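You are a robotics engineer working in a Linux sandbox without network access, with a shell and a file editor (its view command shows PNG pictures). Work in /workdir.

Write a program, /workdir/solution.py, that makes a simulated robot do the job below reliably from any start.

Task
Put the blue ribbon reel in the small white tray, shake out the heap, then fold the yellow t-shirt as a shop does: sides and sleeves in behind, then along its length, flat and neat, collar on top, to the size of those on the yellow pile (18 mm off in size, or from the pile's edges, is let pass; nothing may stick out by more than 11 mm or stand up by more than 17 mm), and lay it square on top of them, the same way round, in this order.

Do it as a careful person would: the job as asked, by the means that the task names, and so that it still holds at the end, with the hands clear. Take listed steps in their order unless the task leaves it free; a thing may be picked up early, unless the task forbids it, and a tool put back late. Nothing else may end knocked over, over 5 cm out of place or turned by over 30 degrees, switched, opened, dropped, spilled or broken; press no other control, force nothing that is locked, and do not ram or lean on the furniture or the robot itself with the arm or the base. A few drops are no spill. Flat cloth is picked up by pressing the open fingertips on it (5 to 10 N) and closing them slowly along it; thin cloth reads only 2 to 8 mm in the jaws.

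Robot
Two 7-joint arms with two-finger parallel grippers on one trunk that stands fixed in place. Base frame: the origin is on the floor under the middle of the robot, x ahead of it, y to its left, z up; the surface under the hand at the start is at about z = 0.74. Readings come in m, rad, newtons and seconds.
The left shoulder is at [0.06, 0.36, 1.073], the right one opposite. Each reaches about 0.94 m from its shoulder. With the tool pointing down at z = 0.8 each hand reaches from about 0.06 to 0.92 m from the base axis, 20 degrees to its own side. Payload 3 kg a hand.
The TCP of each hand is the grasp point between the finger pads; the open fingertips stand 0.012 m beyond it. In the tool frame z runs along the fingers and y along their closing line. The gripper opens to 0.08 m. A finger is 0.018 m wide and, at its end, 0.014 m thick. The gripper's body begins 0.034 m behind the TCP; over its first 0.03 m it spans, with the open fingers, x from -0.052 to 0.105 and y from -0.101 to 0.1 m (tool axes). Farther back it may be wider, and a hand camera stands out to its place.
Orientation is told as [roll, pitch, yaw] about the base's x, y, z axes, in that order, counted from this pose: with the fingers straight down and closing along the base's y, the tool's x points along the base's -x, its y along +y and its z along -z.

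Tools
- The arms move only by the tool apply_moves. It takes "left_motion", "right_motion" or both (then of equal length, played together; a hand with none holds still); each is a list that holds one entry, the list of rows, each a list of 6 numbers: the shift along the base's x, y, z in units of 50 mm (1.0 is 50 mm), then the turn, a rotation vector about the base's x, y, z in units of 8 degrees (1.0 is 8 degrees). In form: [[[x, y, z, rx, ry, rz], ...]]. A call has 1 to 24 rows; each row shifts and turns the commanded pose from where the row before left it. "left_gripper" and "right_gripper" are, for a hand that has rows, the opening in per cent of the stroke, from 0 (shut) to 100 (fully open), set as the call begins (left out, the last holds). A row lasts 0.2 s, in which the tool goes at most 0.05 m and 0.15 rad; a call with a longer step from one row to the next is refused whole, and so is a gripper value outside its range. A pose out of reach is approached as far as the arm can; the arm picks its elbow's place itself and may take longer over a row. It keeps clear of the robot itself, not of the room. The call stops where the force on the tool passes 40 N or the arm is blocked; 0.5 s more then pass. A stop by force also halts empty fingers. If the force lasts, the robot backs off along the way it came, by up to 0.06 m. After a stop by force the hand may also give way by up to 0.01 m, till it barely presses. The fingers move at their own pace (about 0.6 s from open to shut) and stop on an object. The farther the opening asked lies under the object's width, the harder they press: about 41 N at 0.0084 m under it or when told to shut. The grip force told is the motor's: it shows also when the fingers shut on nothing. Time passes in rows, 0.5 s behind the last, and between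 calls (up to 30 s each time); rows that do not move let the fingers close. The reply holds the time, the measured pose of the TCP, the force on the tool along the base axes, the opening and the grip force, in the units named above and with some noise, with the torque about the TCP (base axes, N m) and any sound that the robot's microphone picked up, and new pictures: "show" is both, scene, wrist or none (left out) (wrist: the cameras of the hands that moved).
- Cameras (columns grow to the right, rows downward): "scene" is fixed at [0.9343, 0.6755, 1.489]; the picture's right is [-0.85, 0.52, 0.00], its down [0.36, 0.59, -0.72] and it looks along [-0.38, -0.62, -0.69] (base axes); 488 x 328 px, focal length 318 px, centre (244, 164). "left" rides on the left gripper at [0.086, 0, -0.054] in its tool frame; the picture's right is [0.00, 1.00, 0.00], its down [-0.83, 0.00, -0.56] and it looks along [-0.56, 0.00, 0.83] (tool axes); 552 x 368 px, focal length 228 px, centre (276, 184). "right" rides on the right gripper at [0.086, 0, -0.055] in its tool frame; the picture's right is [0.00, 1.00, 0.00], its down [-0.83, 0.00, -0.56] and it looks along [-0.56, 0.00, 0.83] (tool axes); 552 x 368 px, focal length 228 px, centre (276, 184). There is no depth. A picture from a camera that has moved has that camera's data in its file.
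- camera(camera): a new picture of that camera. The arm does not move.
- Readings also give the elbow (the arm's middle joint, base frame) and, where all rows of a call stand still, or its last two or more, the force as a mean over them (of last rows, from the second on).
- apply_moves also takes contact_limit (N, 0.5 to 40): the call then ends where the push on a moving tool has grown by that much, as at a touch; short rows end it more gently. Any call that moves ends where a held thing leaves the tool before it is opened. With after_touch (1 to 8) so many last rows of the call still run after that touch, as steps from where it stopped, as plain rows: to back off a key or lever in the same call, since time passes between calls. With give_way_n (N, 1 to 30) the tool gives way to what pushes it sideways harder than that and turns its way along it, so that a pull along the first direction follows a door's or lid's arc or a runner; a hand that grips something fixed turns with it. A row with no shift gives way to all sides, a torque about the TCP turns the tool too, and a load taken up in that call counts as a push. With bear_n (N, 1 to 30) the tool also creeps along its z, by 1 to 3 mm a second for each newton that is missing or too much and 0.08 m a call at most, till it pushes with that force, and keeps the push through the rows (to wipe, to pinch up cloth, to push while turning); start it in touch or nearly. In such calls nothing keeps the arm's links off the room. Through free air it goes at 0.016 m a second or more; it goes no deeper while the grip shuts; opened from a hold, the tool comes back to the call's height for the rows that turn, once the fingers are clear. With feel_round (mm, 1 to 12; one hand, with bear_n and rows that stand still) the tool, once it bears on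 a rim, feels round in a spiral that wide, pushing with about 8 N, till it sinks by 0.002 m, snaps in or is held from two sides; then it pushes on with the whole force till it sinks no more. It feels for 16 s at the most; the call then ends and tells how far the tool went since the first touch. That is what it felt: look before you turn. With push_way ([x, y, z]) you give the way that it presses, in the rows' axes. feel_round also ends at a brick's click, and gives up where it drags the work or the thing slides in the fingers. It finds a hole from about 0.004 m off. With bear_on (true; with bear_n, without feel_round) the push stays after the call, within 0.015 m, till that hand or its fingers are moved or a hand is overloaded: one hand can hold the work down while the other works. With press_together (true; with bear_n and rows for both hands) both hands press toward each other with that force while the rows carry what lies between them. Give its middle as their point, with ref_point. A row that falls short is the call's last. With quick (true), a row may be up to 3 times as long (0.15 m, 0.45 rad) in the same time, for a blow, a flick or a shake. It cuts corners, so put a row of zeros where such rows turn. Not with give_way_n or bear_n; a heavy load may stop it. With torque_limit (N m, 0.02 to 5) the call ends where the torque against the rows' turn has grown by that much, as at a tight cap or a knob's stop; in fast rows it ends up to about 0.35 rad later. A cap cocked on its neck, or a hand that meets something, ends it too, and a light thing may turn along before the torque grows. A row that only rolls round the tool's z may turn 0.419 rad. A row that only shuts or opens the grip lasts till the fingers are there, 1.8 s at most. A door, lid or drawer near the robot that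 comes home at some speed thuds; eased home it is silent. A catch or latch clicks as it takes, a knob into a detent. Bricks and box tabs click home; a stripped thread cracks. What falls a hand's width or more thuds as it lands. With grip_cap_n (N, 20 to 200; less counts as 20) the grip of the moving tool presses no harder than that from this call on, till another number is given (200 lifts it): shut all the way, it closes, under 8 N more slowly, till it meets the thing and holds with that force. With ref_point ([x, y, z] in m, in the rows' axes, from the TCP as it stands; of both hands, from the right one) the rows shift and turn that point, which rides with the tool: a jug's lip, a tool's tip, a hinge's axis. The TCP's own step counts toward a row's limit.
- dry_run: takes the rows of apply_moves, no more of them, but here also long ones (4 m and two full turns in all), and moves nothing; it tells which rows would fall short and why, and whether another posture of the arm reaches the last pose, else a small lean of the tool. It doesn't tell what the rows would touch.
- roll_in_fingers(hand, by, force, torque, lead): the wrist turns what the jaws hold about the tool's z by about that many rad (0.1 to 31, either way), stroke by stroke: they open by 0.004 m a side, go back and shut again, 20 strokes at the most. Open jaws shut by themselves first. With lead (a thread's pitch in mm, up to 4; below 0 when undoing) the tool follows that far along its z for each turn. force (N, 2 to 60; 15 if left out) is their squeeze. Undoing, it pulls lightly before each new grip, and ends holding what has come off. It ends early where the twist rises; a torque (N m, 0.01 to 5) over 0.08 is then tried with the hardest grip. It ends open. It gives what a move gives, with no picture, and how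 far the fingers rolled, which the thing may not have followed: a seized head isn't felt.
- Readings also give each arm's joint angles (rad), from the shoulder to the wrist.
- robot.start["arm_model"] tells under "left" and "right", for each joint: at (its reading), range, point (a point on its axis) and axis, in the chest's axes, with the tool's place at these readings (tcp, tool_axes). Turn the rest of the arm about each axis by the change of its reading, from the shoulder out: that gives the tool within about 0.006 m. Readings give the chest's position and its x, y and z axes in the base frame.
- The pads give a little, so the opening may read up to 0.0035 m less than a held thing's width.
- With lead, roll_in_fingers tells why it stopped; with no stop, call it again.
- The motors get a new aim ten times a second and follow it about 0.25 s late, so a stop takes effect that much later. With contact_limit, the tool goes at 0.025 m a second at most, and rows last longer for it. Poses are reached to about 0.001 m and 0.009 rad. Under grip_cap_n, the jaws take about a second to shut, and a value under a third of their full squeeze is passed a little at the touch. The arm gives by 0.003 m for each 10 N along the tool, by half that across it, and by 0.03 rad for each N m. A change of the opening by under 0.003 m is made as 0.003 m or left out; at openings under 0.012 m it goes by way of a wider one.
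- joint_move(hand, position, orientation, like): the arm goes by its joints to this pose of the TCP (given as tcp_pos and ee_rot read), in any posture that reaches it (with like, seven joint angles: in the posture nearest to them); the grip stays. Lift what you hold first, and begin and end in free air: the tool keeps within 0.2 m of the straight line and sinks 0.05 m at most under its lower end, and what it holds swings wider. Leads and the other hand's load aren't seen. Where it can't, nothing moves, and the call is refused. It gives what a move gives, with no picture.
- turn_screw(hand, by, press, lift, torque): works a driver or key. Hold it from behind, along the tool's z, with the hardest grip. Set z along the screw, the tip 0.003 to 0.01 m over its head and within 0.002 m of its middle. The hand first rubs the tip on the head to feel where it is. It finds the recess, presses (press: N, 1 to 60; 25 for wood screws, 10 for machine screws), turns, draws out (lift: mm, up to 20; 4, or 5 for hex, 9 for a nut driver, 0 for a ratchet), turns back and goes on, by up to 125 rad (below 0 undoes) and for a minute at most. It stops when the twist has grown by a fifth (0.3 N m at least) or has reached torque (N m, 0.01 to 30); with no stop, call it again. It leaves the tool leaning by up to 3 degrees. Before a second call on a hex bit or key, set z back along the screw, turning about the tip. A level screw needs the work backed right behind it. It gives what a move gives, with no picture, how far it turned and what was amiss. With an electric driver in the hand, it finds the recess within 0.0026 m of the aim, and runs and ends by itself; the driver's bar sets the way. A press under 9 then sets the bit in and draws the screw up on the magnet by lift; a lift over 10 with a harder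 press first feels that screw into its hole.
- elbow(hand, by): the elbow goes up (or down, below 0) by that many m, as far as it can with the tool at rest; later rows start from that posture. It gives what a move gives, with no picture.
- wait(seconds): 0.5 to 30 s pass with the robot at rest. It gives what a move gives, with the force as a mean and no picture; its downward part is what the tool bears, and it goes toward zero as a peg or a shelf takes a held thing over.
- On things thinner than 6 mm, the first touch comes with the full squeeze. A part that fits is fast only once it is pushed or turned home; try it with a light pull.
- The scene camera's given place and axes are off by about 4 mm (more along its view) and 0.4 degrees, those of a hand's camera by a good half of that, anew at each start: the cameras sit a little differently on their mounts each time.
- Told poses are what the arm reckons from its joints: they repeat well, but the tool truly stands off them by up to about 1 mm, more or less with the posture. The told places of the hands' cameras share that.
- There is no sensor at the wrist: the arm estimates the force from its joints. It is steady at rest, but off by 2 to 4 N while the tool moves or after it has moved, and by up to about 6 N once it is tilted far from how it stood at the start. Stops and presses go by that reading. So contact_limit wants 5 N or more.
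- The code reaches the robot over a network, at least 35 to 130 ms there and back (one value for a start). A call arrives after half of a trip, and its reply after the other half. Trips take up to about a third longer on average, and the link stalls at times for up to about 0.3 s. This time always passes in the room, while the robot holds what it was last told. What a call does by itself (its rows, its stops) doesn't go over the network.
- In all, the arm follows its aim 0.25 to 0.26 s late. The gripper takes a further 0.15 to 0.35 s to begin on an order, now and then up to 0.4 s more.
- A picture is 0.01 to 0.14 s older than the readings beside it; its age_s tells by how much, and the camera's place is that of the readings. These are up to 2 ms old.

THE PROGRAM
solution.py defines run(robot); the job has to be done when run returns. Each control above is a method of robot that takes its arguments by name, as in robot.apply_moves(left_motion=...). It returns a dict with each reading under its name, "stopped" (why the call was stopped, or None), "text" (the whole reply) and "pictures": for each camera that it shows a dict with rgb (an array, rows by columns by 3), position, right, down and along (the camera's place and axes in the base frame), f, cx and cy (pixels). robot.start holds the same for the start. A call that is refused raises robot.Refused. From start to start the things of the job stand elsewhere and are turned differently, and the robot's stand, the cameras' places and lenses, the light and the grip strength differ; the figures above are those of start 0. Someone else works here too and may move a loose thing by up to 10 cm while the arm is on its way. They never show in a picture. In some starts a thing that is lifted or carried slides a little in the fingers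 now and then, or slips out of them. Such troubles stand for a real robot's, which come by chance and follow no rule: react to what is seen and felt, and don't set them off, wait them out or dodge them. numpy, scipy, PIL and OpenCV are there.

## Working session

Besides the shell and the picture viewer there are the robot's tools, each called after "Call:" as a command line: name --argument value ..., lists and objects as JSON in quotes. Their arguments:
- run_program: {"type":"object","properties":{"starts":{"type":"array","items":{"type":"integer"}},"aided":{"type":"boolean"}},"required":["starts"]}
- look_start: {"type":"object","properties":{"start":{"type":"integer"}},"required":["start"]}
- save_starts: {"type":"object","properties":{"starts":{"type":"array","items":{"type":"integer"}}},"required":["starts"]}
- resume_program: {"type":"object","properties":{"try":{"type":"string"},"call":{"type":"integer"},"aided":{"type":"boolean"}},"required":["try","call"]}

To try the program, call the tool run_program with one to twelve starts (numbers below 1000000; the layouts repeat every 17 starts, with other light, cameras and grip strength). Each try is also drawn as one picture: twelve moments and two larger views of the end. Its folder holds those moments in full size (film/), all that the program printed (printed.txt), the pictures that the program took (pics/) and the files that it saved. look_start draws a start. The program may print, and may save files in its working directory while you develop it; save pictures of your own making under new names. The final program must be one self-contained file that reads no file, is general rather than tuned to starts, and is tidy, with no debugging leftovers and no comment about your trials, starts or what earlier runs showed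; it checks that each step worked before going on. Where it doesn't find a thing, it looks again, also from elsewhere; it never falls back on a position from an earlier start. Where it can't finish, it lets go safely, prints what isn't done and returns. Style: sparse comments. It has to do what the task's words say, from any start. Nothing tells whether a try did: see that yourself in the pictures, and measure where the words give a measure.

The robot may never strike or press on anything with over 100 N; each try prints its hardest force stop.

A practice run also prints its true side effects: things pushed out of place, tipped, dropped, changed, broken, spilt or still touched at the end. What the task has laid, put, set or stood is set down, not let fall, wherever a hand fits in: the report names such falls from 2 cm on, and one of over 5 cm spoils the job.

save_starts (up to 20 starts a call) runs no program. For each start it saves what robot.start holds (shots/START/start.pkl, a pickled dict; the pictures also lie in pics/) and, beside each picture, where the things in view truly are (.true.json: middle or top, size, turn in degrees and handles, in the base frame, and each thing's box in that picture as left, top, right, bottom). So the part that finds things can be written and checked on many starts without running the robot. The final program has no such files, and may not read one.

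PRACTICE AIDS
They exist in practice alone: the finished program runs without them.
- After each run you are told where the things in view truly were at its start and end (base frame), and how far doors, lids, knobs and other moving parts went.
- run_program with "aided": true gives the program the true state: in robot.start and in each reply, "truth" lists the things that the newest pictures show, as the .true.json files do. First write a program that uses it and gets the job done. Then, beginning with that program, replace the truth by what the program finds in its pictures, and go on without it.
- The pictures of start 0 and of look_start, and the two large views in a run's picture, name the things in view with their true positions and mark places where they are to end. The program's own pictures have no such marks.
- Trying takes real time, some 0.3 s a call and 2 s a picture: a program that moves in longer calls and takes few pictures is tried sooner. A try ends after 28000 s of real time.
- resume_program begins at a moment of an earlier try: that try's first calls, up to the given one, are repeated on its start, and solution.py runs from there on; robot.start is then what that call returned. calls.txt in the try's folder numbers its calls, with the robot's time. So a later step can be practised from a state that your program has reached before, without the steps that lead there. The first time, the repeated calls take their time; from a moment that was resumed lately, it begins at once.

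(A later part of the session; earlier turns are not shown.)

View /tmp/a.png

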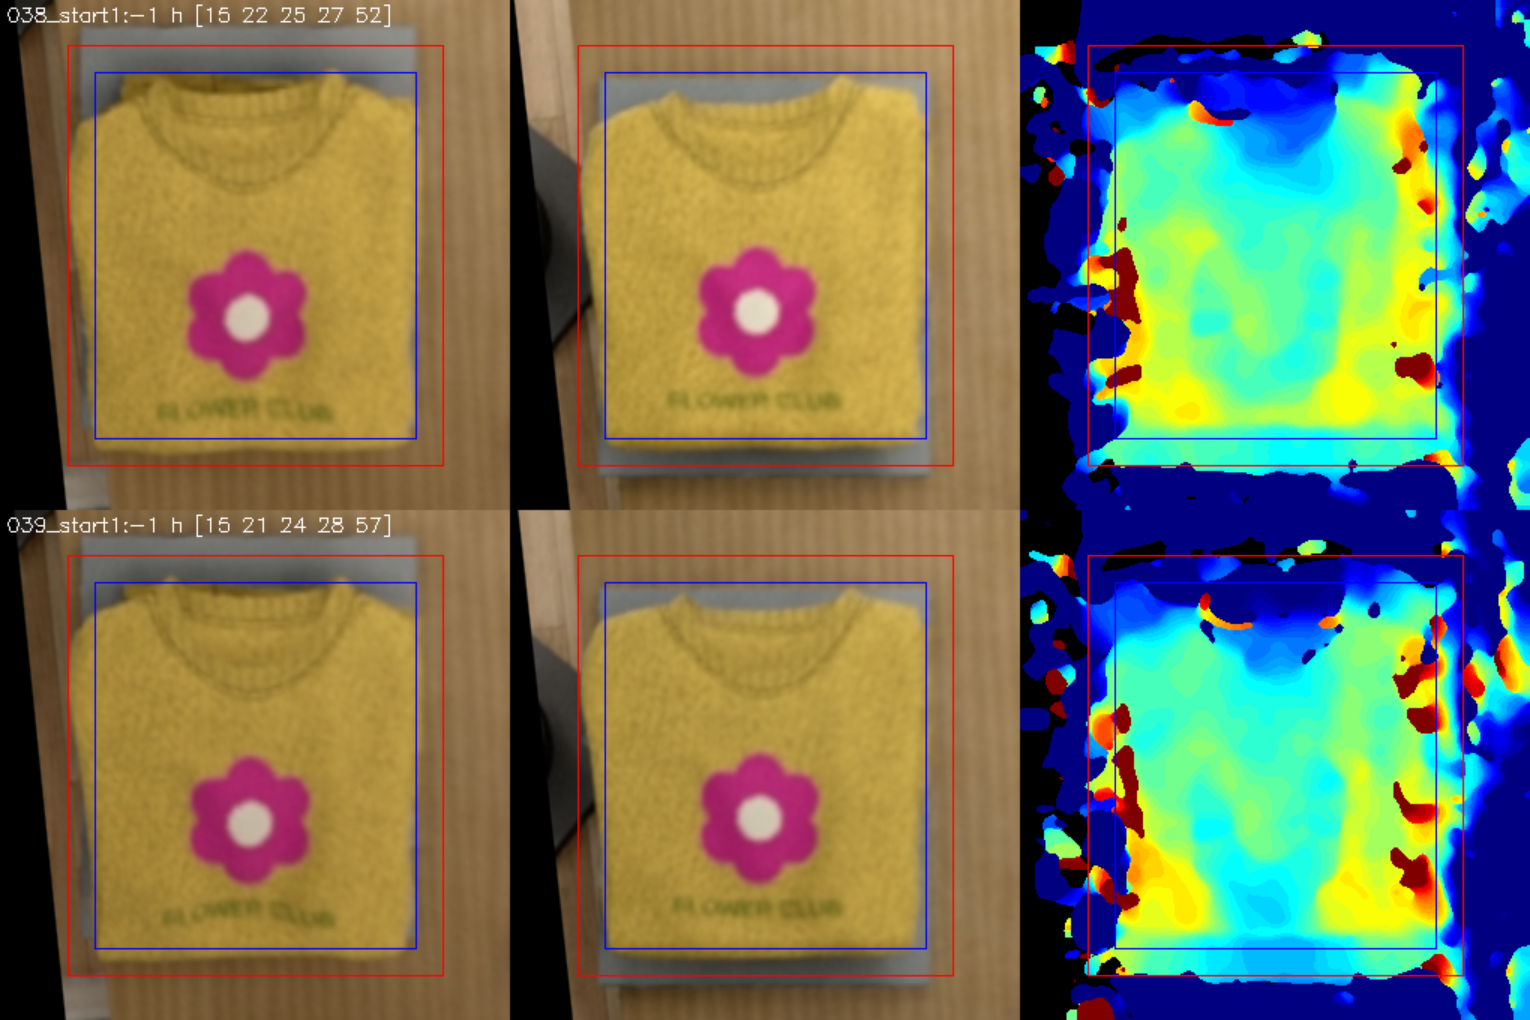

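```bash
cd /workdir && wc -l src/*.py && cat src/a_motion.py src/b_vision.py
```

```text
  280 src/a_motion.py
  206 src/b_vision.py
  122 src/c_cloth.py
  336 src/d_bench.py
  328 src/e_shirt.py
   14 src/f_run.py
 1286 total
"""Put the reel in the tray, shake out the yellow t-shirt, fold it and lay it on the pile."""
from collections import namedtuple
from itertools import product

import cv2
import numpy as np
from scipy.spatial import cKDTree
from scipy.spatial.distance import cdist
from scipy.spatial.transform import Rotation

HANDS = ("left", "right")
SIDE = {"left": 1, "right": -1}
TABLE = 0.74
TIP = 0.012
UP = np.array([0.0, 0.0, 1.0])
STILL = np.zeros(6)
ROW_UNITS = np.array([0.05] * 3 + [np.radians(8)] * 3)


class Trouble(Exception):
    """A step did not work out."""


def other(hand):
    return "left" if hand == "right" else "right"


def hand_on(side):
    return "left" if side > 0 else "right"


def heading(degrees):
    return np.array([np.cos(np.radians(degrees)), np.sin(np.radians(degrees))])


def bearing(vector):
    return float(np.degrees(np.arctan2(vector[1], vector[0])))


def length(vectors):
    return np.linalg.norm(vectors, axis=-1)


def unit(vector):
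    return np.asarray(vector, float) / np.maximum(length(vector), 1e-9)[..., None]


def wrap(degrees, period=360):
    return (degrees + period / 2) % period - period / 2


def at(point, z):
    return np.array([point[0], point[1], z])


def turned(yaw=0.0, lean=0.0, towards=None):
    """Tool turned by yaw, its fingers leaning towards a bearing (by default that of the yaw)."""
    way = heading(yaw if towards is None else towards)
    tilt = Rotation.from_rotvec(np.multiply.outer(np.radians(lean), [way[1], -way[0], 0]))
    return tilt * Rotation.from_euler("z", yaw, degrees=True)


def from_shoulder(hand, point):
    return np.asarray(point) - np.array([0.06, 0.36 * SIDE[hand], 1.073])[:np.shape(point)[-1]]


def posture(hand, point, rotation):
    """Distance from shoulder to wrist, and the angle between forearm and tool."""
    axis = rotation.apply(-UP)
    flange = from_shoulder(hand, point) - 0.21 * axis
    axial = np.sum(flange * axis, -1)
    radial = length(flange - axial[..., None] * axis) - 0.088
    span = np.hypot(axial, radial)
    return span, np.arctan2(radial, axial) - elbow_angle(span)


def elbow_angle(span):
    return np.arccos(np.clip((span ** 2 + 0.0476) / (0.786 * span), -1, 1))


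def strain(hand, point, rotation):
    """How near the arm is to being stretched out or doubled up in a pose; 1 is its limit."""
    span, bend = posture(hand, point, rotation)
    return np.max([span / 0.7, 1.315 - span / 0.7, 0.915 - bend / 3.5], 0)


def bulk(hand, points, rotations):
    """Balls (centres, radius) that cover forearm and hand in each of the poses, with the elbow up."""
    up, jaw = rotations.apply(UP), rotations.apply([0, 0.075, 0])
    flange = forearm = from_shoulder(hand, points) + 0.21 * up
    for _ in range(4):
        left = unit(np.cross(up, forearm))
        wrist = flange + 0.088 * np.cross(up, left)
        slope = np.arcsin(unit(wrist)[:, 2:]) - elbow_angle(length(wrist))[:, None] - 0.21
        forearm = np.cos(slope) * unit(wrist * [1, 1, 0]) + np.sin(slope) * UP
    wrist += points - from_shoulder(hand, points)
    inner = -SIDE[hand] * left
    return ([(wrist, 0.05), (wrist + 0.06 * inner, 0.05), (points + 0.07 * up, 0.04)]
            + [(wrist - back * forearm, 0.06) for back in (0.22, 0.3)]
            + [(wrist + 0.08 * inner - back * forearm, 0.032) for back in (0.06, 0.12, 0.18)]
            + [(points + height * up, 0.045) for height in (0.12, 0.18, 0.25)]
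            + [(points + 0.07 * up + end * jaw, 0.056) for end in (-1, 1)])


def tandem(tips, yaws, sideways, before=None):
    """Poses with the two hands' fingertips close together, leaning so that both arms have room and are at ease."""
    poses, margins, balls, costs = [], [], [], []
    for hand in HANDS:
        leans, tilts = np.array(list(product(range(-27, 28, 3), range(-sideways[hand], sideways[hand] + 1, 4)))).T
        rotations = turned(0, tilts, yaws[hand] + 90) * turned(yaws[hand], leans)
        points = tips[hand] + TIP * rotations.apply(UP)
        span, bend = posture(hand, points, rotations)
        poses.append((points, rotations))
        margins.append(np.min([(span - 0.245) / 0.03, (0.715 - span) / 0.015, (bend - 0.26) / 0.2], 0))
        balls.append(bulk(hand, points, rotations))
        change = 0 if before is None else np.degrees((rotations * before[hand][1].inv()).magnitude())
        costs.append(1e-4 * (leans ** 2 + tilts ** 2 + 2 * change ** 2))
    room = np.min([cdist(first, second) - one - two for (first, one), (second, two) in product(*balls)], 0)
    margin = np.minimum(np.minimum.outer(*margins), (room - 0.005) / 0.02)
    best = np.unravel_index(np.argmax(np.minimum(margin, 2) - np.add.outer(*costs)), margin.shape)
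    return {hand: (points[index], rotations[index]) for hand, (points, rotations), index in zip(HANDS, poses, best)}


def level(hand, point, yaw, best=0, least=-34, most=18):
    """Pose with both fingertips at one height, leaning as near to the best as the arm allows."""
    leans = np.arange(least, most + 1)
    costs = np.maximum(strain(hand, point, turned(yaw, leans)), 0.98) + 2e-4 * np.abs(leans - best)
    return np.asarray(point, float), turned(yaw, leans[np.argmin(costs)])


def stage_of(hand, point, rotation):
    """A pose as place, lean and yaw, the yaw counted the way round that the wrist can go."""
    axis = rotation.apply(UP)
    lean = unit(np.cross(UP, axis)) * np.arccos(np.clip(axis[2], -1, 1))
    yaw = np.degrees((Rotation.from_rotvec(-lean) * rotation).as_rotvec()[2])
    middle = -40 * SIDE[hand]
    return np.r_[point, lean[:2], np.radians(middle + wrap(yaw - middle))]


def rotation_of(stages):
    return Rotation.from_rotvec(stages[..., 3:] * [1, 1, 0]) * Rotation.from_rotvec(stages[..., 3:] * [0, 0, 1])


def eased(hand, stage):
    """The stage, leaned to or from the shoulder as far as the arm needs."""
    out = unit(from_shoulder(hand, stage[:2]))
    extra = np.radians(np.arange(-35, 55, 0.5))
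    choices = stage + np.outer(extra, [0, 0, 0, out[1], -out[0], 0])
    costs = np.maximum(strain(hand, stage[:3], rotation_of(choices)), 0.985) + 1e-3 * np.abs(extra)
    return choices[np.argmin(costs)]


def rows_between(stages):
    turns = rotation_of(stages)
    return np.hstack([np.diff(stages[:, :3], axis=0), (turns[1:] * turns[:-1].inv()).as_rotvec()])


def lifted(poses, z):
    return {hand: (at(point, z), rotation) for hand, (point, rotation) in poses.items()}


class Arms:
    """Moves, grips and pictures. A station is {hand: (point, rotation or None)} in base coordinates."""

    def __init__(self, robot):
        self.robot = robot
        self.state = robot.wait(seconds=0.5)

    def position(self, hand):
        return np.array(self.state[hand + "_tcp_pos"])

    def rotation(self, hand):
        return Rotation.from_euler("xyz", self.state[hand + "_ee_rot"])

    def gap(self, hand):
        return self.state[hand + "_finger_gap"]

    def holding(self, hands):
        return all(0.0008 < self.gap(hand) < 0.02 for hand in hands)

    def picture(self, camera):
        return self.robot.camera(camera=camera)["pictures"][camera]

    def play(self, rows, grip=None, **options):
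        """Run rows (m, rad) for one or both hands; returns why they were stopped, if they were."""
        for hand, steps in rows.items():
            options[hand + "_motion"] = [(np.array(steps) / ROW_UNITS).tolist()]
            if grip is not None:
                options[hand + "_gripper"] = float(grip)
        try:
            self.state = self.robot.apply_moves(**options)
        except self.robot.Refused as refusal:
            raise Trouble(f"a move was refused: {refusal}") from refusal
        return self.state["stopped"]

    def track(self, stations, step):
        """Stages for each hand from where it is through the stations, one for each row."""
        now = {hand: stage_of(hand, self.position(hand), self.rotation(hand)) for hand in stations[0]}
        track = {hand: [stage] for hand, stage in now.items()}
        for station in stations:
            legs = {}
            for hand, (point, rotation) in station.items():
                goal = np.r_[point, now[hand][3:]] if rotation is None else stage_of(hand, point, rotation)
                between = np.linspace(now[hand], goal, 13)[1:]
                legs[hand] = np.array([track[hand][-1]] + [eased(hand, stage) for stage in between])
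                now[hand] = goal
            rows = np.array([rows_between(leg) for leg in legs.values()])
            effort = np.maximum(length(rows[..., :3]) / step, length(rows[..., 3:]) / 0.135).max(0)
            spent = np.r_[0, np.cumsum(effort + 1e-6)]
            marks = np.linspace(0, spent[-1], int(np.ceil(spent[-1])) + 1)[1:]
            for hand, leg in legs.items():
                track[hand] += list(np.column_stack([np.interp(marks, spent, values) for values in leg.T]))
        return {hand: np.array(stages) for hand, stages in track.items()}

    def move(self, *stations, grip=None, step=0.047):
        """Go through the stations and check the arrival."""
        track = self.track(stations, step)
        for first in range(0, max(map(len, track.values())) - 1, 24):
            part = {hand: stages[first:first + 25] for hand, stages in track.items()}
            stopped = self.play({hand: rows_between(stages) for hand, stages in part.items()}, grip)
            if stopped:
                raise Trouble(f"a move was stopped: {stopped}")
            for hand, stages in part.items():
                twist = (rotation_of(stages[-1]) * self.rotation(hand).inv()).magnitude()
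                if length(stages[-1, :3] - self.position(hand)) > 0.015 or twist > 0.25:
                    raise Trouble(f"the {hand} hand did not arrive")

    def carry(self, *stations, step=0.047):
        self.move(*stations, step=step)
        if not self.holding(stations[0]):
            raise Trouble("the shirt slipped out of a hand")

    def shifted(self, shift, hands=HANDS):
        return {hand: (self.position(hand) + shift, None) for hand in hands}

    def grip(self, hands, opening, rows=4, **options):
        return self.play({hand: [STILL] * rows for hand in hands}, opening, **options)

    def rise(self, hands, z, grip=None):
        low = {hand: (at(self.position(hand), z), None) for hand in hands if self.position(hand)[2] < z - 0.01}
        if low:
            self.move(low, grip=grip)

    def right_elbows(self):
        """Bring elbows that have wandered sideways back over their arms."""
        for hand in HANDS:
            across = heading(bearing(from_shoulder(hand, self.position(hand))) + 90)
            if abs(from_shoulder(hand, self.state[hand + "_elbow"])[:2] @ across) > 0.06:
                self.state = self.robot.elbow(hand=hand, by=0.3)

    def reset(self, hand):
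        """Take the arm by its joints to a plain posture in front of its shoulder."""
        try:
            self.state = self.robot.joint_move(hand=hand, position=[0.5, 0.36 * SIDE[hand], 1.07],
                                               orientation=[0, 0, 0], like=[0, -0.3, 0, 2.4, 0, 1.0, 0])
        except self.robot.Refused as refusal:
            print(f"The {hand} arm keeps its posture: {refusal}")

    def pinch(self, poses, opening, clear=0.011, force=7):
        """Press the open fingertips on the cloth and close them along it."""
        def above(height):
            return {hand: (point + rotation.apply(UP) * height / rotation.apply(UP)[2], rotation)
                    for hand, (point, rotation) in poses.items()}

        self.move(above(0.11), above(clear + 0.025), above(clear + 0.01), above(clear), grip=opening)
        for _ in range(4):
            self.grip(poses, None, bear_n=force)
            if all(self.state[hand + "_ft_force"][2] > 4 or self.position(hand)[2] < point[2] + 0.004
                   for hand, (point, _) in poses.items()):
                break
        self.grip(poses, 0, bear_n=force)
        if not self.holding(poses):
            raise Trouble("a pinch came up empty")

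    def shake(self, hands, times=2):
        swing = np.array([0.05, 0, 0.075, 0, 0, 0])
        rows = [-swing, STILL, swing, STILL] * times + [STILL] * 2
        self.play({hand: rows for hand in hands}, quick=True)
        if not self.holding(hands):
            raise Trouble("the shirt slipped out of a hand")


CELL = 0.002
ORIGIN = np.array([0.1, -1.2])
SHAPE = (560, 1020)
GRID = ORIGIN + CELL * np.stack(np.indices(SHAPE), -1)
MAT_SIZE = np.array([0.30, 0.25])
PILE_SIZE = np.array([0.244, 0.215])
PILE_TOP = TABLE + 0.049
REEL_HEIGHT = 0.022
CORNERS = np.array([[1, 1], [-1, 1], [-1, -1], [1, -1]])

Box = namedtuple("Box", "centre yaw size")


def cells(points):
    """Base points as (column, row) of the map."""
    return ((np.asarray(points) - ORIGIN) / CELL)[..., ::-1]


def places(columns_rows):
    return ORIGIN + CELL * np.asarray(columns_rows, float)[..., ::-1]


def disc(radius):
    size = 2 * int(round(radius / CELL)) + 1
    return cv2.getStructuringElement(cv2.MORPH_ELLIPSE, (size, size))


def grown(mask, by):
    change = cv2.dilate if by > 0 else cv2.erode
    return change(mask.astype("u1"), disc(abs(by))) > 0


def painted(polygon):
    mask = np.zeros(SHAPE, "u1")
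    cv2.fillPoly(mask, [np.round(cells(polygon) * 8).astype("i4")], 1, shift=3)
    return mask > 0


def axes(yaw):
    return np.array([heading(yaw), heading(yaw + 90)])


def corners(box, margin=0.0):
    return placed(box, CORNERS * (box.size / 2 + margin))


def outlines(mask, least=0.0):
    """Outlines of a mask's patches in base coordinates, the largest first."""
    found = cv2.findContours(mask.astype("u1"), cv2.RETR_EXTERNAL, cv2.CHAIN_APPROX_NONE)[0]
    found = [line for line in found if cv2.contourArea(line) * CELL ** 2 > least]
    return [places(line[:, 0]) for line in sorted(found, key=cv2.contourArea, reverse=True)]


def bounds(points, yaw):
    local = points @ axes(yaw).T
    low, high = local.min(0), local.max(0)
    return Box((low + high) / 2 @ axes(yaw), yaw, high - low)


def enclosing(points, near_yaw=0.0):
    """The least rectangle round the points, its yaw within 45 degrees of the one given."""
    yaw = cv2.minAreaRect(np.asarray(points, "f4"))[2]
    return bounds(points, near_yaw + wrap(yaw - near_yaw, 90))


def local(frame, points):
    return (np.asarray(points) - frame.centre) @ axes(frame.yaw).T


def placed(frame, points):
    return frame.centre + np.asarray(points) @ axes(frame.yaw)


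def distance_to(box, points):
    return length(np.maximum(np.abs(local(box, points)) - box.size / 2, 0))


def along(polygon, step):
    """Evenly spaced points round a polygon and its outward normals there."""
    closed = np.vstack([polygon, polygon[:1]])
    run = np.r_[0, np.cumsum(length(np.diff(closed, axis=0)))]
    points = np.column_stack([np.interp(np.arange(0, run[-1], step), run, closed[:, k]) for k in (0, 1)])
    reach = max(1, int(round(0.008 / step)))
    tangents = np.roll(points, -reach, 0) - np.roll(points, reach, 0)
    normals = tangents[:, ::-1] * [1, -1] / np.maximum(length(tangents), 1e-9)[:, None]
    return points, normals * np.sign(np.sum(normals * (points - points.mean(0))))


def settle(edge, line, centre, yaw):
    """Draw a shape's edge (points, normals) onto a seen outline; also tells how much of it then matches."""
    seen, normals = along(line, 0.003)
    tree = cKDTree(np.hstack([seen, 0.025 * normals]))
    for limit in (0.03, 0.03, 0.025, 0.02, 0.02, 0.015, 0.015, 0.012, 0.012):
        points, outward = centre + edge[0] @ axes(yaw), edge[1] @ axes(yaw)
        distance, index = tree.query(np.hstack([points, 0.025 * outward]))
        weight = np.clip(1 - (distance / limit) ** 2, 0, 1)
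        pivot = points.mean(0)
        arm = points - pivot
        slopes = np.column_stack([outward, arm[:, 0] * outward[:, 1] - arm[:, 1] * outward[:, 0]])
        errors = np.sum((seen[index] - points) * outward, axis=1)
        normal = (slopes.T * weight) @ slopes + np.diag([0.5, 0.5, 0.005])
        change = np.linalg.solve(normal, (slopes.T * weight) @ errors)
        turn = np.degrees(change[2])
        centre, yaw = pivot + change[:2] + (centre - pivot) @ axes(turn), yaw + turn
    return centre, wrap(yaw), np.mean(distance < 0.015)


class Map:
    """A wrist picture as it falls on a level plane, sorted by colour."""

    def __init__(self, picture, z, held=False):
        offset = np.dstack([GRID, np.full(SHAPE, z)]) - picture["position"]
        depth = np.maximum(offset @ picture["along"], 1e-6)
        right, down = offset @ picture["right"] / depth, offset @ picture["down"] / depth
        column = picture["cx"] + picture["f"] * right - 0.5
        row = picture["cy"] + picture["f"] * down - 0.5
        height, width = picture["rgb"].shape[:2]
        fingers = down > 0.07 if held else (down > 0.24) & (np.abs(right) > 0.27)
        self.seen = (column > 1) & (column < width - 2) & (row > 1) & (row < height - 2) & ~fingers
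        smooth = cv2.GaussianBlur(picture["rgb"].astype("f4"), (0, 0), 0.7)
        self.rgb = cv2.remap(smooth, column.astype("f4"), row.astype("f4"), cv2.INTER_LINEAR)
        self.log = np.log(self.rgb + 4)
        self.warm = self.log[..., 1] - self.log[..., 2]
        self.green = self.log[..., 1] - self.log[..., 0]
        self.yellowness = np.minimum(self.warm + 2 * self.green, self.warm - 0.2)
        self.yellow = self.seen & (self.yellowness > 0.21)
        self.pink = self.seen & (self.warm < 0) & (self.green < -0.45)
        self.grey = self.seen & (np.abs(self.warm) < 0.25) & (np.abs(self.green) < 0.17)
        self.light = self.rgb.min(2)


def agreed(maps, test):
    """Where every map that sees a place passes the test."""
    passed = [test(view) | ~view.seen for view in maps]
    return np.all(passed, 0) & np.any([view.seen for view in maps], 0)


def find_pile(picture):
    """The mat, the top shirt on it (both with their yaw towards its collar) and how sure that is; or None."""
    low, high = Map(picture, TABLE + 0.008), Map(picture, PILE_TOP - 0.004)
    found = []
    for line in outlines(low.yellow | low.pink, 0.025):
        patch = painted(cv2.convexHull(line.astype("f4"))[:, 0])
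        tops = outlines((high.yellow | high.pink) & grown(patch, 0.03), 0.02)
        if not tops or low.grey[grown(patch, 0.012) & ~grown(patch, 0.004)].mean() < 0.25:
            continue
        top = enclosing(tops[0])
        whole = grown(patch, 0.005) | (low.grey & grown(patch, 0.06))
        rim = outlines(grown(grown(whole, -0.005), 0.005))[0]
        shape = corners(Box(np.zeros(2), 0, MAT_SIZE))
        centre, yaw, match = max((settle(along(shape, 0.006), rim, top.centre, top.yaw + turn) for turn in (0, 90)),
                                 key=lambda fit: fit[2])
        flower = high.pink & painted(corners(top))
        if flower.sum() > 100 and match > 0.5:
            if (GRID[flower].mean(0) - top.centre) @ heading(yaw) > 0:
                yaw = wrap(yaw + 180)
            found.append((Box(centre, yaw, MAT_SIZE), bounds(tops[0], yaw), match))
    return max(found, key=lambda pile: pile[2], default=None)


def find_edge(maps, axis, span, stretch):
    """The first clear line across an axis on the way through span, seen along stretch."""
    index = np.arange(*np.round((np.array(span) - ORIGIN[axis]) / CELL).astype(int),
                      1 if span[1] > span[0] else -1)
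    first, last = np.round((np.array(stretch) - ORIGIN[1 - axis]) / CELL).astype(int)
    hits = looks = 0
    for view in maps:
        log, seen = np.moveaxis(view.log, axis, 0), np.moveaxis(view.seen, axis, 0)
        log = cv2.blur(np.ascontiguousarray(log), (9, 3))
        change = (log[index + 4] - log[index - 4])[:, first:last]
        valid = (seen[index + 5] & seen[index - 5])[:, first:last]
        size = np.abs(change[..., 1] - change[..., 2]) + 0.5 * np.abs(change[..., 1])
        hits = hits + (np.minimum(size / 0.12, 1) * valid).sum(1)
        looks = looks + valid.sum(1)
    score = hits / np.maximum(looks, 60)
    if score.max() < 0.5:
        return None
    start = int(np.argmax(score > 0.85 * score.max()))
    return ORIGIN[axis] + CELL * index[start + int(np.argmax(score[start:start + 8]))]


def find_reel(picture, z, region):
    """Middle of the white flange with its dark bore, and how clearly it shows."""
    view = Map(picture, z)
    light = cv2.blur(view.light, (3, 3))
    flange = np.full(SHAPE, 255, "f4")
    for angle in range(0, 360, 30):
        shift = np.round(0.016 * heading(angle) / CELL).astype(int)
        flange = np.minimum(flange, np.roll(light * view.seen, shift, (0, 1)))
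    score = np.where(region & view.seen, (flange - light) / np.percentile(light[view.seen], 99.9), 0)
    best = np.unravel_index(np.argmax(score), SHAPE)
    return GRID[best], score[best]


def find_tray(picture, region, held=False):
    view = Map(picture, TABLE + 0.016, held)
    white = view.grey & region
    found = []
    for line in outlines(grown(grown(white, 0.006), -0.006), 0.007):
        box = enclosing(line)
        inside = painted(corners(box, -0.01))
        if np.abs(box.size - 0.12).max() < 0.025 and view.seen[painted(corners(box))].mean() > 0.9:
            found.append((np.median(view.light[inside]), box))
    return max(found, key=lambda item: item[0])[1] if found else None
```

```bash
cd /workdir && cat src/c_cloth.py src/d_bench.py
```

```text
# Half the outline of the flat shirt: from its middle towards the collar, and sideways.
HALF_SHIRT = np.array([[0.225, 0.0], [0.2375, 0.055], [0.196, 0.155], [0.108, 0.263], [0.035, 0.21],
                       [0.05, 0.173], [-0.2375, 0.168], [-0.2375, 0.0]])
SHIRT = np.vstack([HALF_SHIRT, HALF_SHIRT[-2:0:-1] * [1, -1]])
SHIRT_LENGTH = 0.485
FOLD = 0.099
STRIP_WIDTH = 0.205
# Places to hold it by: where they lie on the outline, and which way is outwards there.
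MARKS = {"shoulder": ([0.219, FOLD], [1, 0]), "hem": ([-0.2375, FOLD], [-1, 0]),
         "corner": ([-0.2375, 0.168], [-1, 1]), "cuff": ([0.108, 0.263], [0.1, 1])}
PRINT = np.array([0.082, 0.0])
INSET = 0.018

Lie = namedtuple("Lie", "centre yaw match overlap")
Grasp = namedtuple("Grasp", "own spot doubt")


def area(mask):
    return mask.sum() * CELL ** 2


def covered(mask, points):
    columns, rows = np.round(cells(points)).astype(int).T
    return mask[np.clip(rows, 0, SHAPE[0] - 1), np.clip(columns, 0, SHAPE[1] - 1)]


def sharpness(mask, points):
    """How little cloth lies round each of the points."""
    kernel = disc(0.05).astype("f4")
    return 1 - covered(cv2.filter2D(mask.astype("f4"), -1, kernel / kernel.sum()), points)


def inside_tip(mask, point):
    """Where to pinch the corner of the cloth that lies at a point of its outline."""
    cloth = GRID[mask]
    return point + 0.023 * unit(cloth[length(cloth - point) < 0.04].mean(0) - point)


def inside_edge(mask, point, outward):
    """Where to pinch the edge of the cloth that lies about at a point."""
    probes = point + np.outer(np.arange(-0.08, 0.08, 0.001), outward)
    probes = probes[covered(mask, probes)]
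    return probes[-1] - INSET * outward if len(probes) else point


def farthest(line, direction):
    return line[np.argmax(line @ unit(direction))]


def folded(side):
    """Outline of the shirt with one side folded away."""
    shape = SHIRT.copy()
    shape[:, 1] = side * np.minimum(side * shape[:, 1], FOLD + 0.005)
    return shape


def settled_lie(mask, shape, centre, yaw):
    centre, yaw, match = settle(along(shape, 0.006), outlines(mask)[0], centre, yaw)
    flat = painted(centre + shape @ axes(yaw))
    return Lie(centre, yaw, match, (flat & mask).sum() / (flat | mask).sum())


def fit_shirt(mask, shape=SHIRT):
    """The way a flat shirt would lie to match most of the patch's outline."""
    coarse, size = 3 * CELL, 60
    small = cv2.resize(mask[:558].astype("f4"), None, fx=1 / 3, fy=1 / 3, interpolation=cv2.INTER_AREA)
    trials = []
    for yaw in range(0, 360, 6):
        flat = np.zeros((2 * size + 1,) * 2, "u1")
        cv2.fillPoly(flat, [np.round(shape @ axes(yaw) / coarse + size)[:, ::-1].astype("i4")], 1)
        flat = flat.astype("f4")
        pattern = 1.06 * flat - cv2.GaussianBlur(flat, (0, 0), 3)
        score = cv2.matchTemplate(np.pad(small, size), pattern, cv2.TM_CCORR)
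        place = np.array(np.unravel_index(score.argmax(), score.shape))
        trials.append((score.max(), ORIGIN + CELL + coarse * place, yaw))
    trials.sort(key=lambda trial: -trial[0])
    lies = [settled_lie(mask, shape, centre, yaw) for _, centre, yaw in trials[:12]]
    return max(lies, key=lambda lie: lie.match + lie.overlap)


def shows_print(flower, lie):
    return area(flower & (length(GRID - placed(lie, PRINT)) < 0.085)) > 0.0001


def find_grasp(mask, lie, mark, side):
    """Where to pinch a mark of the shirt, going by the outline round about it."""
    point, outward = np.array(MARKS[mark]) * [1, side]
    line = outlines(mask)[0]
    points, normals = along(SHIRT, 0.004)
    close = length(points - point) < (0.15 if mark == "shoulder" else 0.11)
    near = Lie(*settle((points[close], normals[close]), line, lie.centre, lie.yaw), lie.overlap)
    guess, way = placed(near, point), unit(outward) @ axes(near.yaw)
    if mark in ("shoulder", "hem"):
        spot = inside_edge(mask, guess, way)
    else:
        spot = inside_tip(mask, line[np.argmax(line @ way - 0.5 * length(line - guess))])
    own = point - INSET * unit(outward)
    return Grasp(own, spot, 1 - near.match + 5 * length(spot - placed(near, own)))


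def edge_line(mask, frame, side, stretch=(-0.2, 0.17)):
    """Slope and offset, within a frame, of the cloth's edge on one side, and how far it strays from straight."""
    points = local(frame, outlines(mask)[0])
    points = points[(points[:, 1] * side > 0.04) & (points[:, 0] > stretch[0]) & (points[:, 0] < stretch[1])]
    if len(points) < 20:
        raise Trouble("an edge of the shirt was not found")
    fit = np.polyfit(*points.T, 1)
    return fit, np.abs(np.polyval(fit, points[:, 0]) - points[:, 1]).max()


def find_strip(mask, yaw):
    """The shirt with both sides folded in, and how far it is from a true rectangle."""
    line = outlines(mask)[0]
    box = enclosing(line, yaw)
    (upper, stray_up), (lower, stray_down) = (edge_line(mask, box, side) for side in (1, -1))
    slope, offset = (upper + lower) / 2
    taper, width = upper - lower
    strip = Box(placed(box, [0, offset]), box.yaw + np.degrees(slope), np.array([box.size[0], width]))
    beyond = np.abs(local(strip, line)[:, 1]).max() - width / 2
    return strip, max(stray_up, stray_down, beyond, abs(taper) * box.size[0] / 2)


class Bench:
    """The table and where things stand on it."""

    def __init__(self, arms):
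        self.arms = arms
        self.near = self.left = self.mat = self.pile = self.tray = self.eyes = None

    def views(self, y, spread=0.2, x=None):
        """Pictures from both hands, held side by side high over the table."""
        arms = self.arms
        x = max(0.46, self.near + 0.17) if x is None else x
        station = {hand: (np.array([x, y + spread * SIDE[hand], 1.22]), turned(0, -10)) for hand in HANDS}
        try:
            arms.rise(HANDS, 0.88, 100)
            arms.move(station, grip=100)
        except Trouble:
            for hand in HANDS:
                arms.reset(hand)
            arms.move(station, grip=100)
        arms.right_elbows()
        pictures = [arms.picture(hand) for hand in HANDS]
        self.eyes = [picture["position"][:2] for picture in pictures]
        return pictures

    def park(self, hand):
        self.arms.rise([hand], 0.9)
        self.arms.move({hand: (np.array([0.44, 0.5 * SIDE[hand], 1.08]), turned())})

    def top(self, margin=0.0):
        """Where the table is, on the map."""
        x, y = GRID[..., 0], GRID[..., 1]
        return (x > self.near + margin) & (x < self.near + 0.75) & (y < self.left - margin)

    def note_pile(self, pictures):
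        found = sorted(filter(None, map(find_pile, pictures)), key=lambda pile: -pile[2])
        found = [pile for pile in found if pile[2] > found[0][2] - 0.1]
        if found:
            yaw = bearing(sum(heading(mat.yaw) for mat, _, _ in found))
            self.mat = Box(np.mean([mat.centre for mat, _, _ in found], 0), yaw, MAT_SIZE)
            middle = np.mean([top.centre for _, top, _ in found], 0)
            self.pile = Box((middle + self.mat.centre) / 2, yaw, found[0][1].size)
        return bool(found)

    def survey(self):
        for x, y in ((0.45, 0), (0.5, -0.15), (0.42, 0.15)):
            pictures = self.views(y, 0.28, x)
            if self.note_pile(pictures):
                maps = [Map(picture, TABLE) for picture in pictures]
                x, y = self.mat.centre
                self.left = find_edge(maps, 1, (y + 0.17, 0.8), (x - 0.15, x + 0.5))
                self.near = self.left and find_edge(maps, 0, (x, 0.15), (-0.6, self.left))
                if self.near:
                    return pictures
        raise Trouble("the pile and the table's edges were not found")

    def look_at_pile(self, expected=None):
        x, y = self.mat.centre if expected is None else expected
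        for pictures in (lambda: self.views(np.clip(y, -0.25, 0.25), 0.16, max(x, 0.46)), lambda: self.views(0, 0.28)):
            pictures = pictures()
            if self.note_pile(pictures):
                return pictures
        raise Trouble("the pile was lost from sight")

    def look_for_tray(self, pictures):
        region = self.top(-0.03) & ~painted(corners(self.mat, 0.02))
        for y in (None, -0.35, 0.0):
            if y is not None:
                pictures = self.views(y, 0.25)
            for picture in pictures[::-1]:
                self.tray = find_tray(picture, region) or self.tray
                if self.tray:
                    return
        raise Trouble("the tray was not found")

    def shirt_in(self, pictures):
        """The loose shirt's patch on the table and its print; None if it does not show."""
        maps = [Map(picture, TABLE + 0.004) for picture in pictures]
        for view, picture in zip(maps, pictures):
            eye, top = picture["position"], corners(self.pile, 0.016)
            shadow = eye[:2] + (top - eye[:2]) * (eye[2] - TABLE) / (eye[2] - PILE_TOP)
            view.seen &= ~painted(cv2.convexHull(np.vstack([top, shadow]).astype("f4"))[:, 0])
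        cloth = agreed(maps, lambda view: view.yellow | view.pink) & self.top(-0.04)
        lines = outlines(grown(grown(grown(cloth, 0.004), -0.008), 0.004), 0.008)
        if not lines:
            return None
        mask = painted(lines[0])
        return mask, agreed(maps, lambda view: view.pink) & mask

    def look_at_shirt(self, y, spread=0.2, x=None):
        for place in ((y, spread, x), (0.1, 0.28), (-0.25, 0.28)):
            pictures = self.views(*place)
            self.note_pile(pictures)
            found = self.shirt_in(pictures)
            if found:
                return found
        raise Trouble("the shirt was not found")

    def hidden(self, points, normals):
        """How far an outline faces away from the cameras, where it may be no more than a heap's skyline."""
        rays = points - np.array(self.eyes)[:, None]
        return np.maximum(np.sum(rays * normals, -1).min(0), 0)

    def crowding(self, points):
        """By how much a hand would lack room to pinch at the points."""
        return np.max([self.near + 0.015 - points[..., 0], points[..., 1] - self.left + 0.02,
                       0.11 - distance_to(self.pile, points), 0.04 - distance_to(self.tray, points),
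                       0 * points[..., 0]], 0)


class Reel:
    hand = "right"

    def __init__(self, bench):
        self.bench, self.arms = bench, bench.arms

    def seen_in(self, picture, region):
        """Where the reel stands, on the pile or on the table; None if it is not seen."""
        on_pile = painted(corners(self.bench.pile, 0.005))
        found = [(find_reel(picture, z + REEL_HEIGHT, region & part), z)
                 for z, part in ((PILE_TOP, on_pile), (TABLE, ~grown(on_pile, 0.02)))]
        (point, score), z = max(found, key=lambda item: item[0][1])
        return at(point, z) if score > 0.35 else None

    def in_tray(self, picture):
        inside = painted(corners(self.bench.tray, -0.02))
        return find_reel(picture, TABLE + 0.004 + REEL_HEIGHT, inside)[1] > 0.35

    def over(self, point, lean, height):
        rotation = turned(bearing(from_shoulder(self.hand, point)), lean)
        return {self.hand: (point + rotation.apply(UP) * height, rotation)}

    def pick(self, reel, lean):
        arms, hand = self.arms, self.hand
        for height in (0.13, 0.05, 0.05, 0.05):
            arms.move(self.over(reel + 0.015 * UP, lean, height), grip=100)
            seen = self.seen_in(arms.picture(hand), length(GRID - reel[:2]) < 0.16)
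            if seen is None:
                raise Trouble("the reel was lost from sight")
            moved, reel = length(seen - reel), seen
            if height < 0.1 and moved < 0.01:
                break
        arms.move(*[self.over(reel + 0.015 * UP, lean, height) for height in (0.03, 0)], step=0.025)
        arms.grip([hand], 0)
        self.check_grip()

    def check_grip(self):
        if not 0.018 < self.arms.gap(self.hand) < 0.056:
            raise Trouble("the reel is not in the hand")

    def put(self, lean):
        arms, hand, bench = self.arms, self.hand, self.bench
        z = TABLE + 0.019
        arms.rise([hand], 0.89)
        for _ in range(4):
            arms.move(self.over(at(bench.tray.centre, z), lean, 0.14))
            self.check_grip()
            bench.tray = find_tray(arms.picture(hand), length(GRID - bench.tray.centre) < 0.25, True) or bench.tray
            goal = at(bench.tray.centre, z)
            arms.move(self.over(goal, lean, 0.05))
            view = Map(arms.picture(hand), TABLE + 0.016, held=True)
            if view.grey[view.seen & painted(corners(bench.tray, -0.012))].mean() > 0.8:
                break
        else:
            raise Trouble("the tray was lost from sight")
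        arms.move(self.over(goal + 0.014 * UP, lean, 0), step=0.025)
        arms.play({hand: [np.r_[-0.004 * UP, 0, 0, 0]] * 5}, contact_limit=5)
        arms.grip([hand], 80)
        arms.move(self.over(goal, lean, 0.16))

    def move_to_tray(self):
        bench, hand = self.bench, self.hand
        pictures = bench.survey()
        for _ in range(5):
            bench.look_for_tray(pictures)
            if any(map(self.in_tray, pictures)):
                return
            found = [self.seen_in(picture, bench.top(-0.03)) for picture in pictures]
            reel = next((point for point in found if point is not None), None)
            try:
                if reel is None:
                    raise Trouble("the reel was not found")
                goal = self.over(at(bench.tray.centre, TABLE + 0.02), np.arange(19), 0)[hand]
                lean = np.argmin(np.maximum(strain(hand, *goal), 0.97))
                bench.park(other(hand))
                self.pick(reel, lean)
                self.put(lean)
                if self.in_tray(self.arms.picture(hand)):
                    return
            except Trouble as trouble:
                print("Trying the reel again:", trouble)
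            pictures = bench.views(-0.1, 0.28)
            bench.note_pile(pictures)
        raise Trouble("the reel did not get into the tray")


class Mat:
    """Slides the mat with the pile on it, out of the way, up to the shirt and home again.

    The shirt is folded across the table, at a slight slant, with its collar to one side;
    the pile is turned to match.
    """

    GAP = 0.025
    SLANT = 7

    def __init__(self, bench, side):
        self.bench, self.arms, self.side = bench, bench.arms, side
        self.home = bench.mat
        yaw, x = (90 - self.SLANT) * side, max(0.44, bench.near + 0.125)
        run = (SHIRT_LENGTH / 2 + self.GAP + MAT_SIZE[0] / 2) * heading(yaw)
        tray = corners(bench.tray)[:, 1].max()
        if side > 0:
            y, self.zone = min(0.14, bench.left - 0.255), min(0.15, bench.left - 0.3)
        else:
            y = min(max(-0.14, tray + 0.26), bench.left - 0.08 + run[1])
            self.zone = min(max(-0.15, tray + 0.29), bench.left - 0.565)
        in_line = self.clear_of_tray(Box(np.array([x, y - run[1]]), yaw, MAT_SIZE))
        self.folding_place = in_line.centre + run
        # Nearer to the robot's middle, the arms cannot draw the shirt all the way onto the pile.
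        self.unease = 2 * max(0.14 - side * y, 0)
        self.aside = self.clear_of_tray(Box(np.array([x, self.zone - 0.48 * side]), yaw, MAT_SIZE))
        midway = bearing(heading(self.home.yaw) + heading(yaw))
        self.corner = max(CORNERS, key=lambda corner: (corner @ axes(midway))[1])

    def clear_of_tray(self, mat, way=(-1, 0)):
        tray = self.bench.tray
        while min(distance_to(mat, corners(tray)).min(), distance_to(tray, corners(mat)).min()) < 0.032:
            mat = mat._replace(centre=mat.centre + 0.003 * np.array(way))
        return mat

    def cage(self, mat, corner, out=0.0, up=0.0):
        """The hands with two opposite corners of the mat between their fingertips."""
        station = {}
        for hand in HANDS:
            inward = -unit(corner @ axes(mat.yaw)) * SIDE[hand]
            tips = placed(mat, corner * SIDE[hand] * MAT_SIZE / 2) + inward * (0.0035 - out)
            _, rotation = level(hand, at(tips, TABLE + TIP), bearing(inward), 6, 2, 10)
            station[hand] = at(tips, TABLE + 0.0037 + up) + rotation.apply(UP) * TIP, rotation
        return station

    def way(self, start, goal):
        """The mat's poses on its way to a goal; it turns where it is farther from the tray."""
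        near, far = sorted((start, goal), key=lambda box: distance_to(self.bench.tray, box.centre))
        share = 0.4 if abs(wrap(start.yaw - goal.yaw)) > 20 else 1
        via = near._replace(centre=near.centre + [0, share * (far.centre - near.centre)[1]])
        way = [start]
        for first, last in ((start, via), (via, goal)):
            shift, turn = last.centre - first.centre, wrap(last.yaw - first.yaw)
            count = int(np.ceil(max(length(shift) / 0.05, abs(turn) / 7)))
            way += [Box(first.centre + shift * part, first.yaw + turn * part, MAT_SIZE)
                    for part in np.linspace(0, 1, count + 1)[1:]]
        return way

    def slide(self, goal, corner):
        arms, way = self.arms, self.way(self.bench.mat, goal)
        arms.move(*[self.cage(way[0], corner, *off) for off in ((0.04, 0.2), (0.012, 0.07), (0.012, 0.025))], grip=35)
        arms.move(*[self.cage(way[0], corner, 0.012, up) for up in (0.013, 0.006, 0.002, 0.001)])
        arms.move(self.cage(way[0], corner, 0.006), *[self.cage(mat, corner) for mat in way], step=0.022)
        arms.move(*[self.cage(goal, corner, *off) for off in ((0.015, 0.003), (0.03, 0.06), (0.04, 0.15))])

    def stands_at(self, goal, shift, turn):
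        return length(self.bench.mat.centre - goal.centre) < shift and abs(wrap(self.bench.mat.yaw - goal.yaw)) < turn

    def bring(self, goal, corner, shift, turn):
        """Slide the mat until it is seen to stand at the goal."""
        for _ in range(4):
            if self.stands_at(goal, shift, turn):
                return
            try:
                self.slide(goal, corner)
            except Trouble as trouble:
                print("Trying the mat again:", trouble)
            self.bench.look_at_pile(goal.centre)
        if not self.stands_at(goal, 2 * shift, 2 * turn):
            raise Trouble("the mat did not get to its place")

    def routes(self, end):
        """Routes within reach from home to an end: direct, or with a first leg on which the other corners are held."""
        home = self.home
        on = home._replace(centre=home.centre - [0, 0.11 * self.side])
        veered = Box(np.array([min(end.centre[0] + 0.03, home.centre[0]), on.centre[1]]), 15 * self.side, MAT_SIZE)
        routes = [[(home, end, self.corner)]]
        routes += [[(home, stop, self.corner * [-1, 1]), (stop, end, self.corner)] for stop in (on, veered)]
        routes.sort(key=self.effort)
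        return [route for route in routes if self.effort(route) < self.effort(routes[0]) + 0.035]

    def effort(self, route):
        strains = [strain(hand, *pose) for start, goal, corner in route
                   for mat in (start, goal) for hand, pose in self.cage(mat, corner, 0.012).items()]
        return max(*strains, 0.98) + 0.01 * len(route)

    def room(self, points, route):
        """How far points lie from where the mat and the hands will pass."""
        gaps = []
        for start, goal, corner in route:
            for mat in self.way(start, goal):
                hands = placed(mat, np.outer([1, -1], corner * (MAT_SIZE / 2 + 0.01)))
                gaps += [distance_to(mat, points), cdist(points, hands).min(1) - 0.05]
        return np.min(gaps, 0)

    def route_past(self, heap):
        """A route that takes the mat aside without touching the heap, if there is one."""
        line = outlines(heap)[0]
        return next((route for route in self.routes(self.aside) if self.room(line, route).min() > 0.015), None)

    def free_spot(self):
        """Where a heap can wait while the mat is moved, and how much room it has there."""
        bench = self.bench
        spots = GRID[::10, ::10][bench.top(0.18)[::10, ::10]]
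        spots = spots[(spots[:, 0] < bench.near + 0.33) & (np.abs(spots[:, 1]) < 0.62)]
        route = self.routes(self.aside)[0]
        room = np.minimum(np.minimum(self.room(spots, route), distance_to(bench.tray, spots)), 0.22)
        best = np.argmax(room - 0.05 * length(spots - [0.6, self.zone]))
        return spots[best], room[best]

    def bother(self, heap):
        """How much trouble it is to work on this side."""
        if self.route_past(heap):
            return self.unease
        return self.unease + 0.05 + max(0.15 - self.free_spot()[1], 0)

    def bring_aside(self, route):
        for _, goal, corner in route:
            self.bring(goal, corner, 0.02, 6)

    def bring_to(self, strip):
        """Stand the pile in line with the strip, beyond its hem."""
        centre = placed(strip, [-(strip.size[0] + MAT_SIZE[0]) / 2 - self.GAP, 0])
        centre[1] = min(centre[1], self.bench.left - 0.07)
        self.bring(self.clear_of_tray(Box(centre, strip.yaw, MAT_SIZE)), self.corner, 0.012, 3)

    def bring_home(self):
        for goal, _, corner in self.routes(self.bench.mat)[0][::-1]:
            self.bring(goal, corner, 0.018, 8)
```

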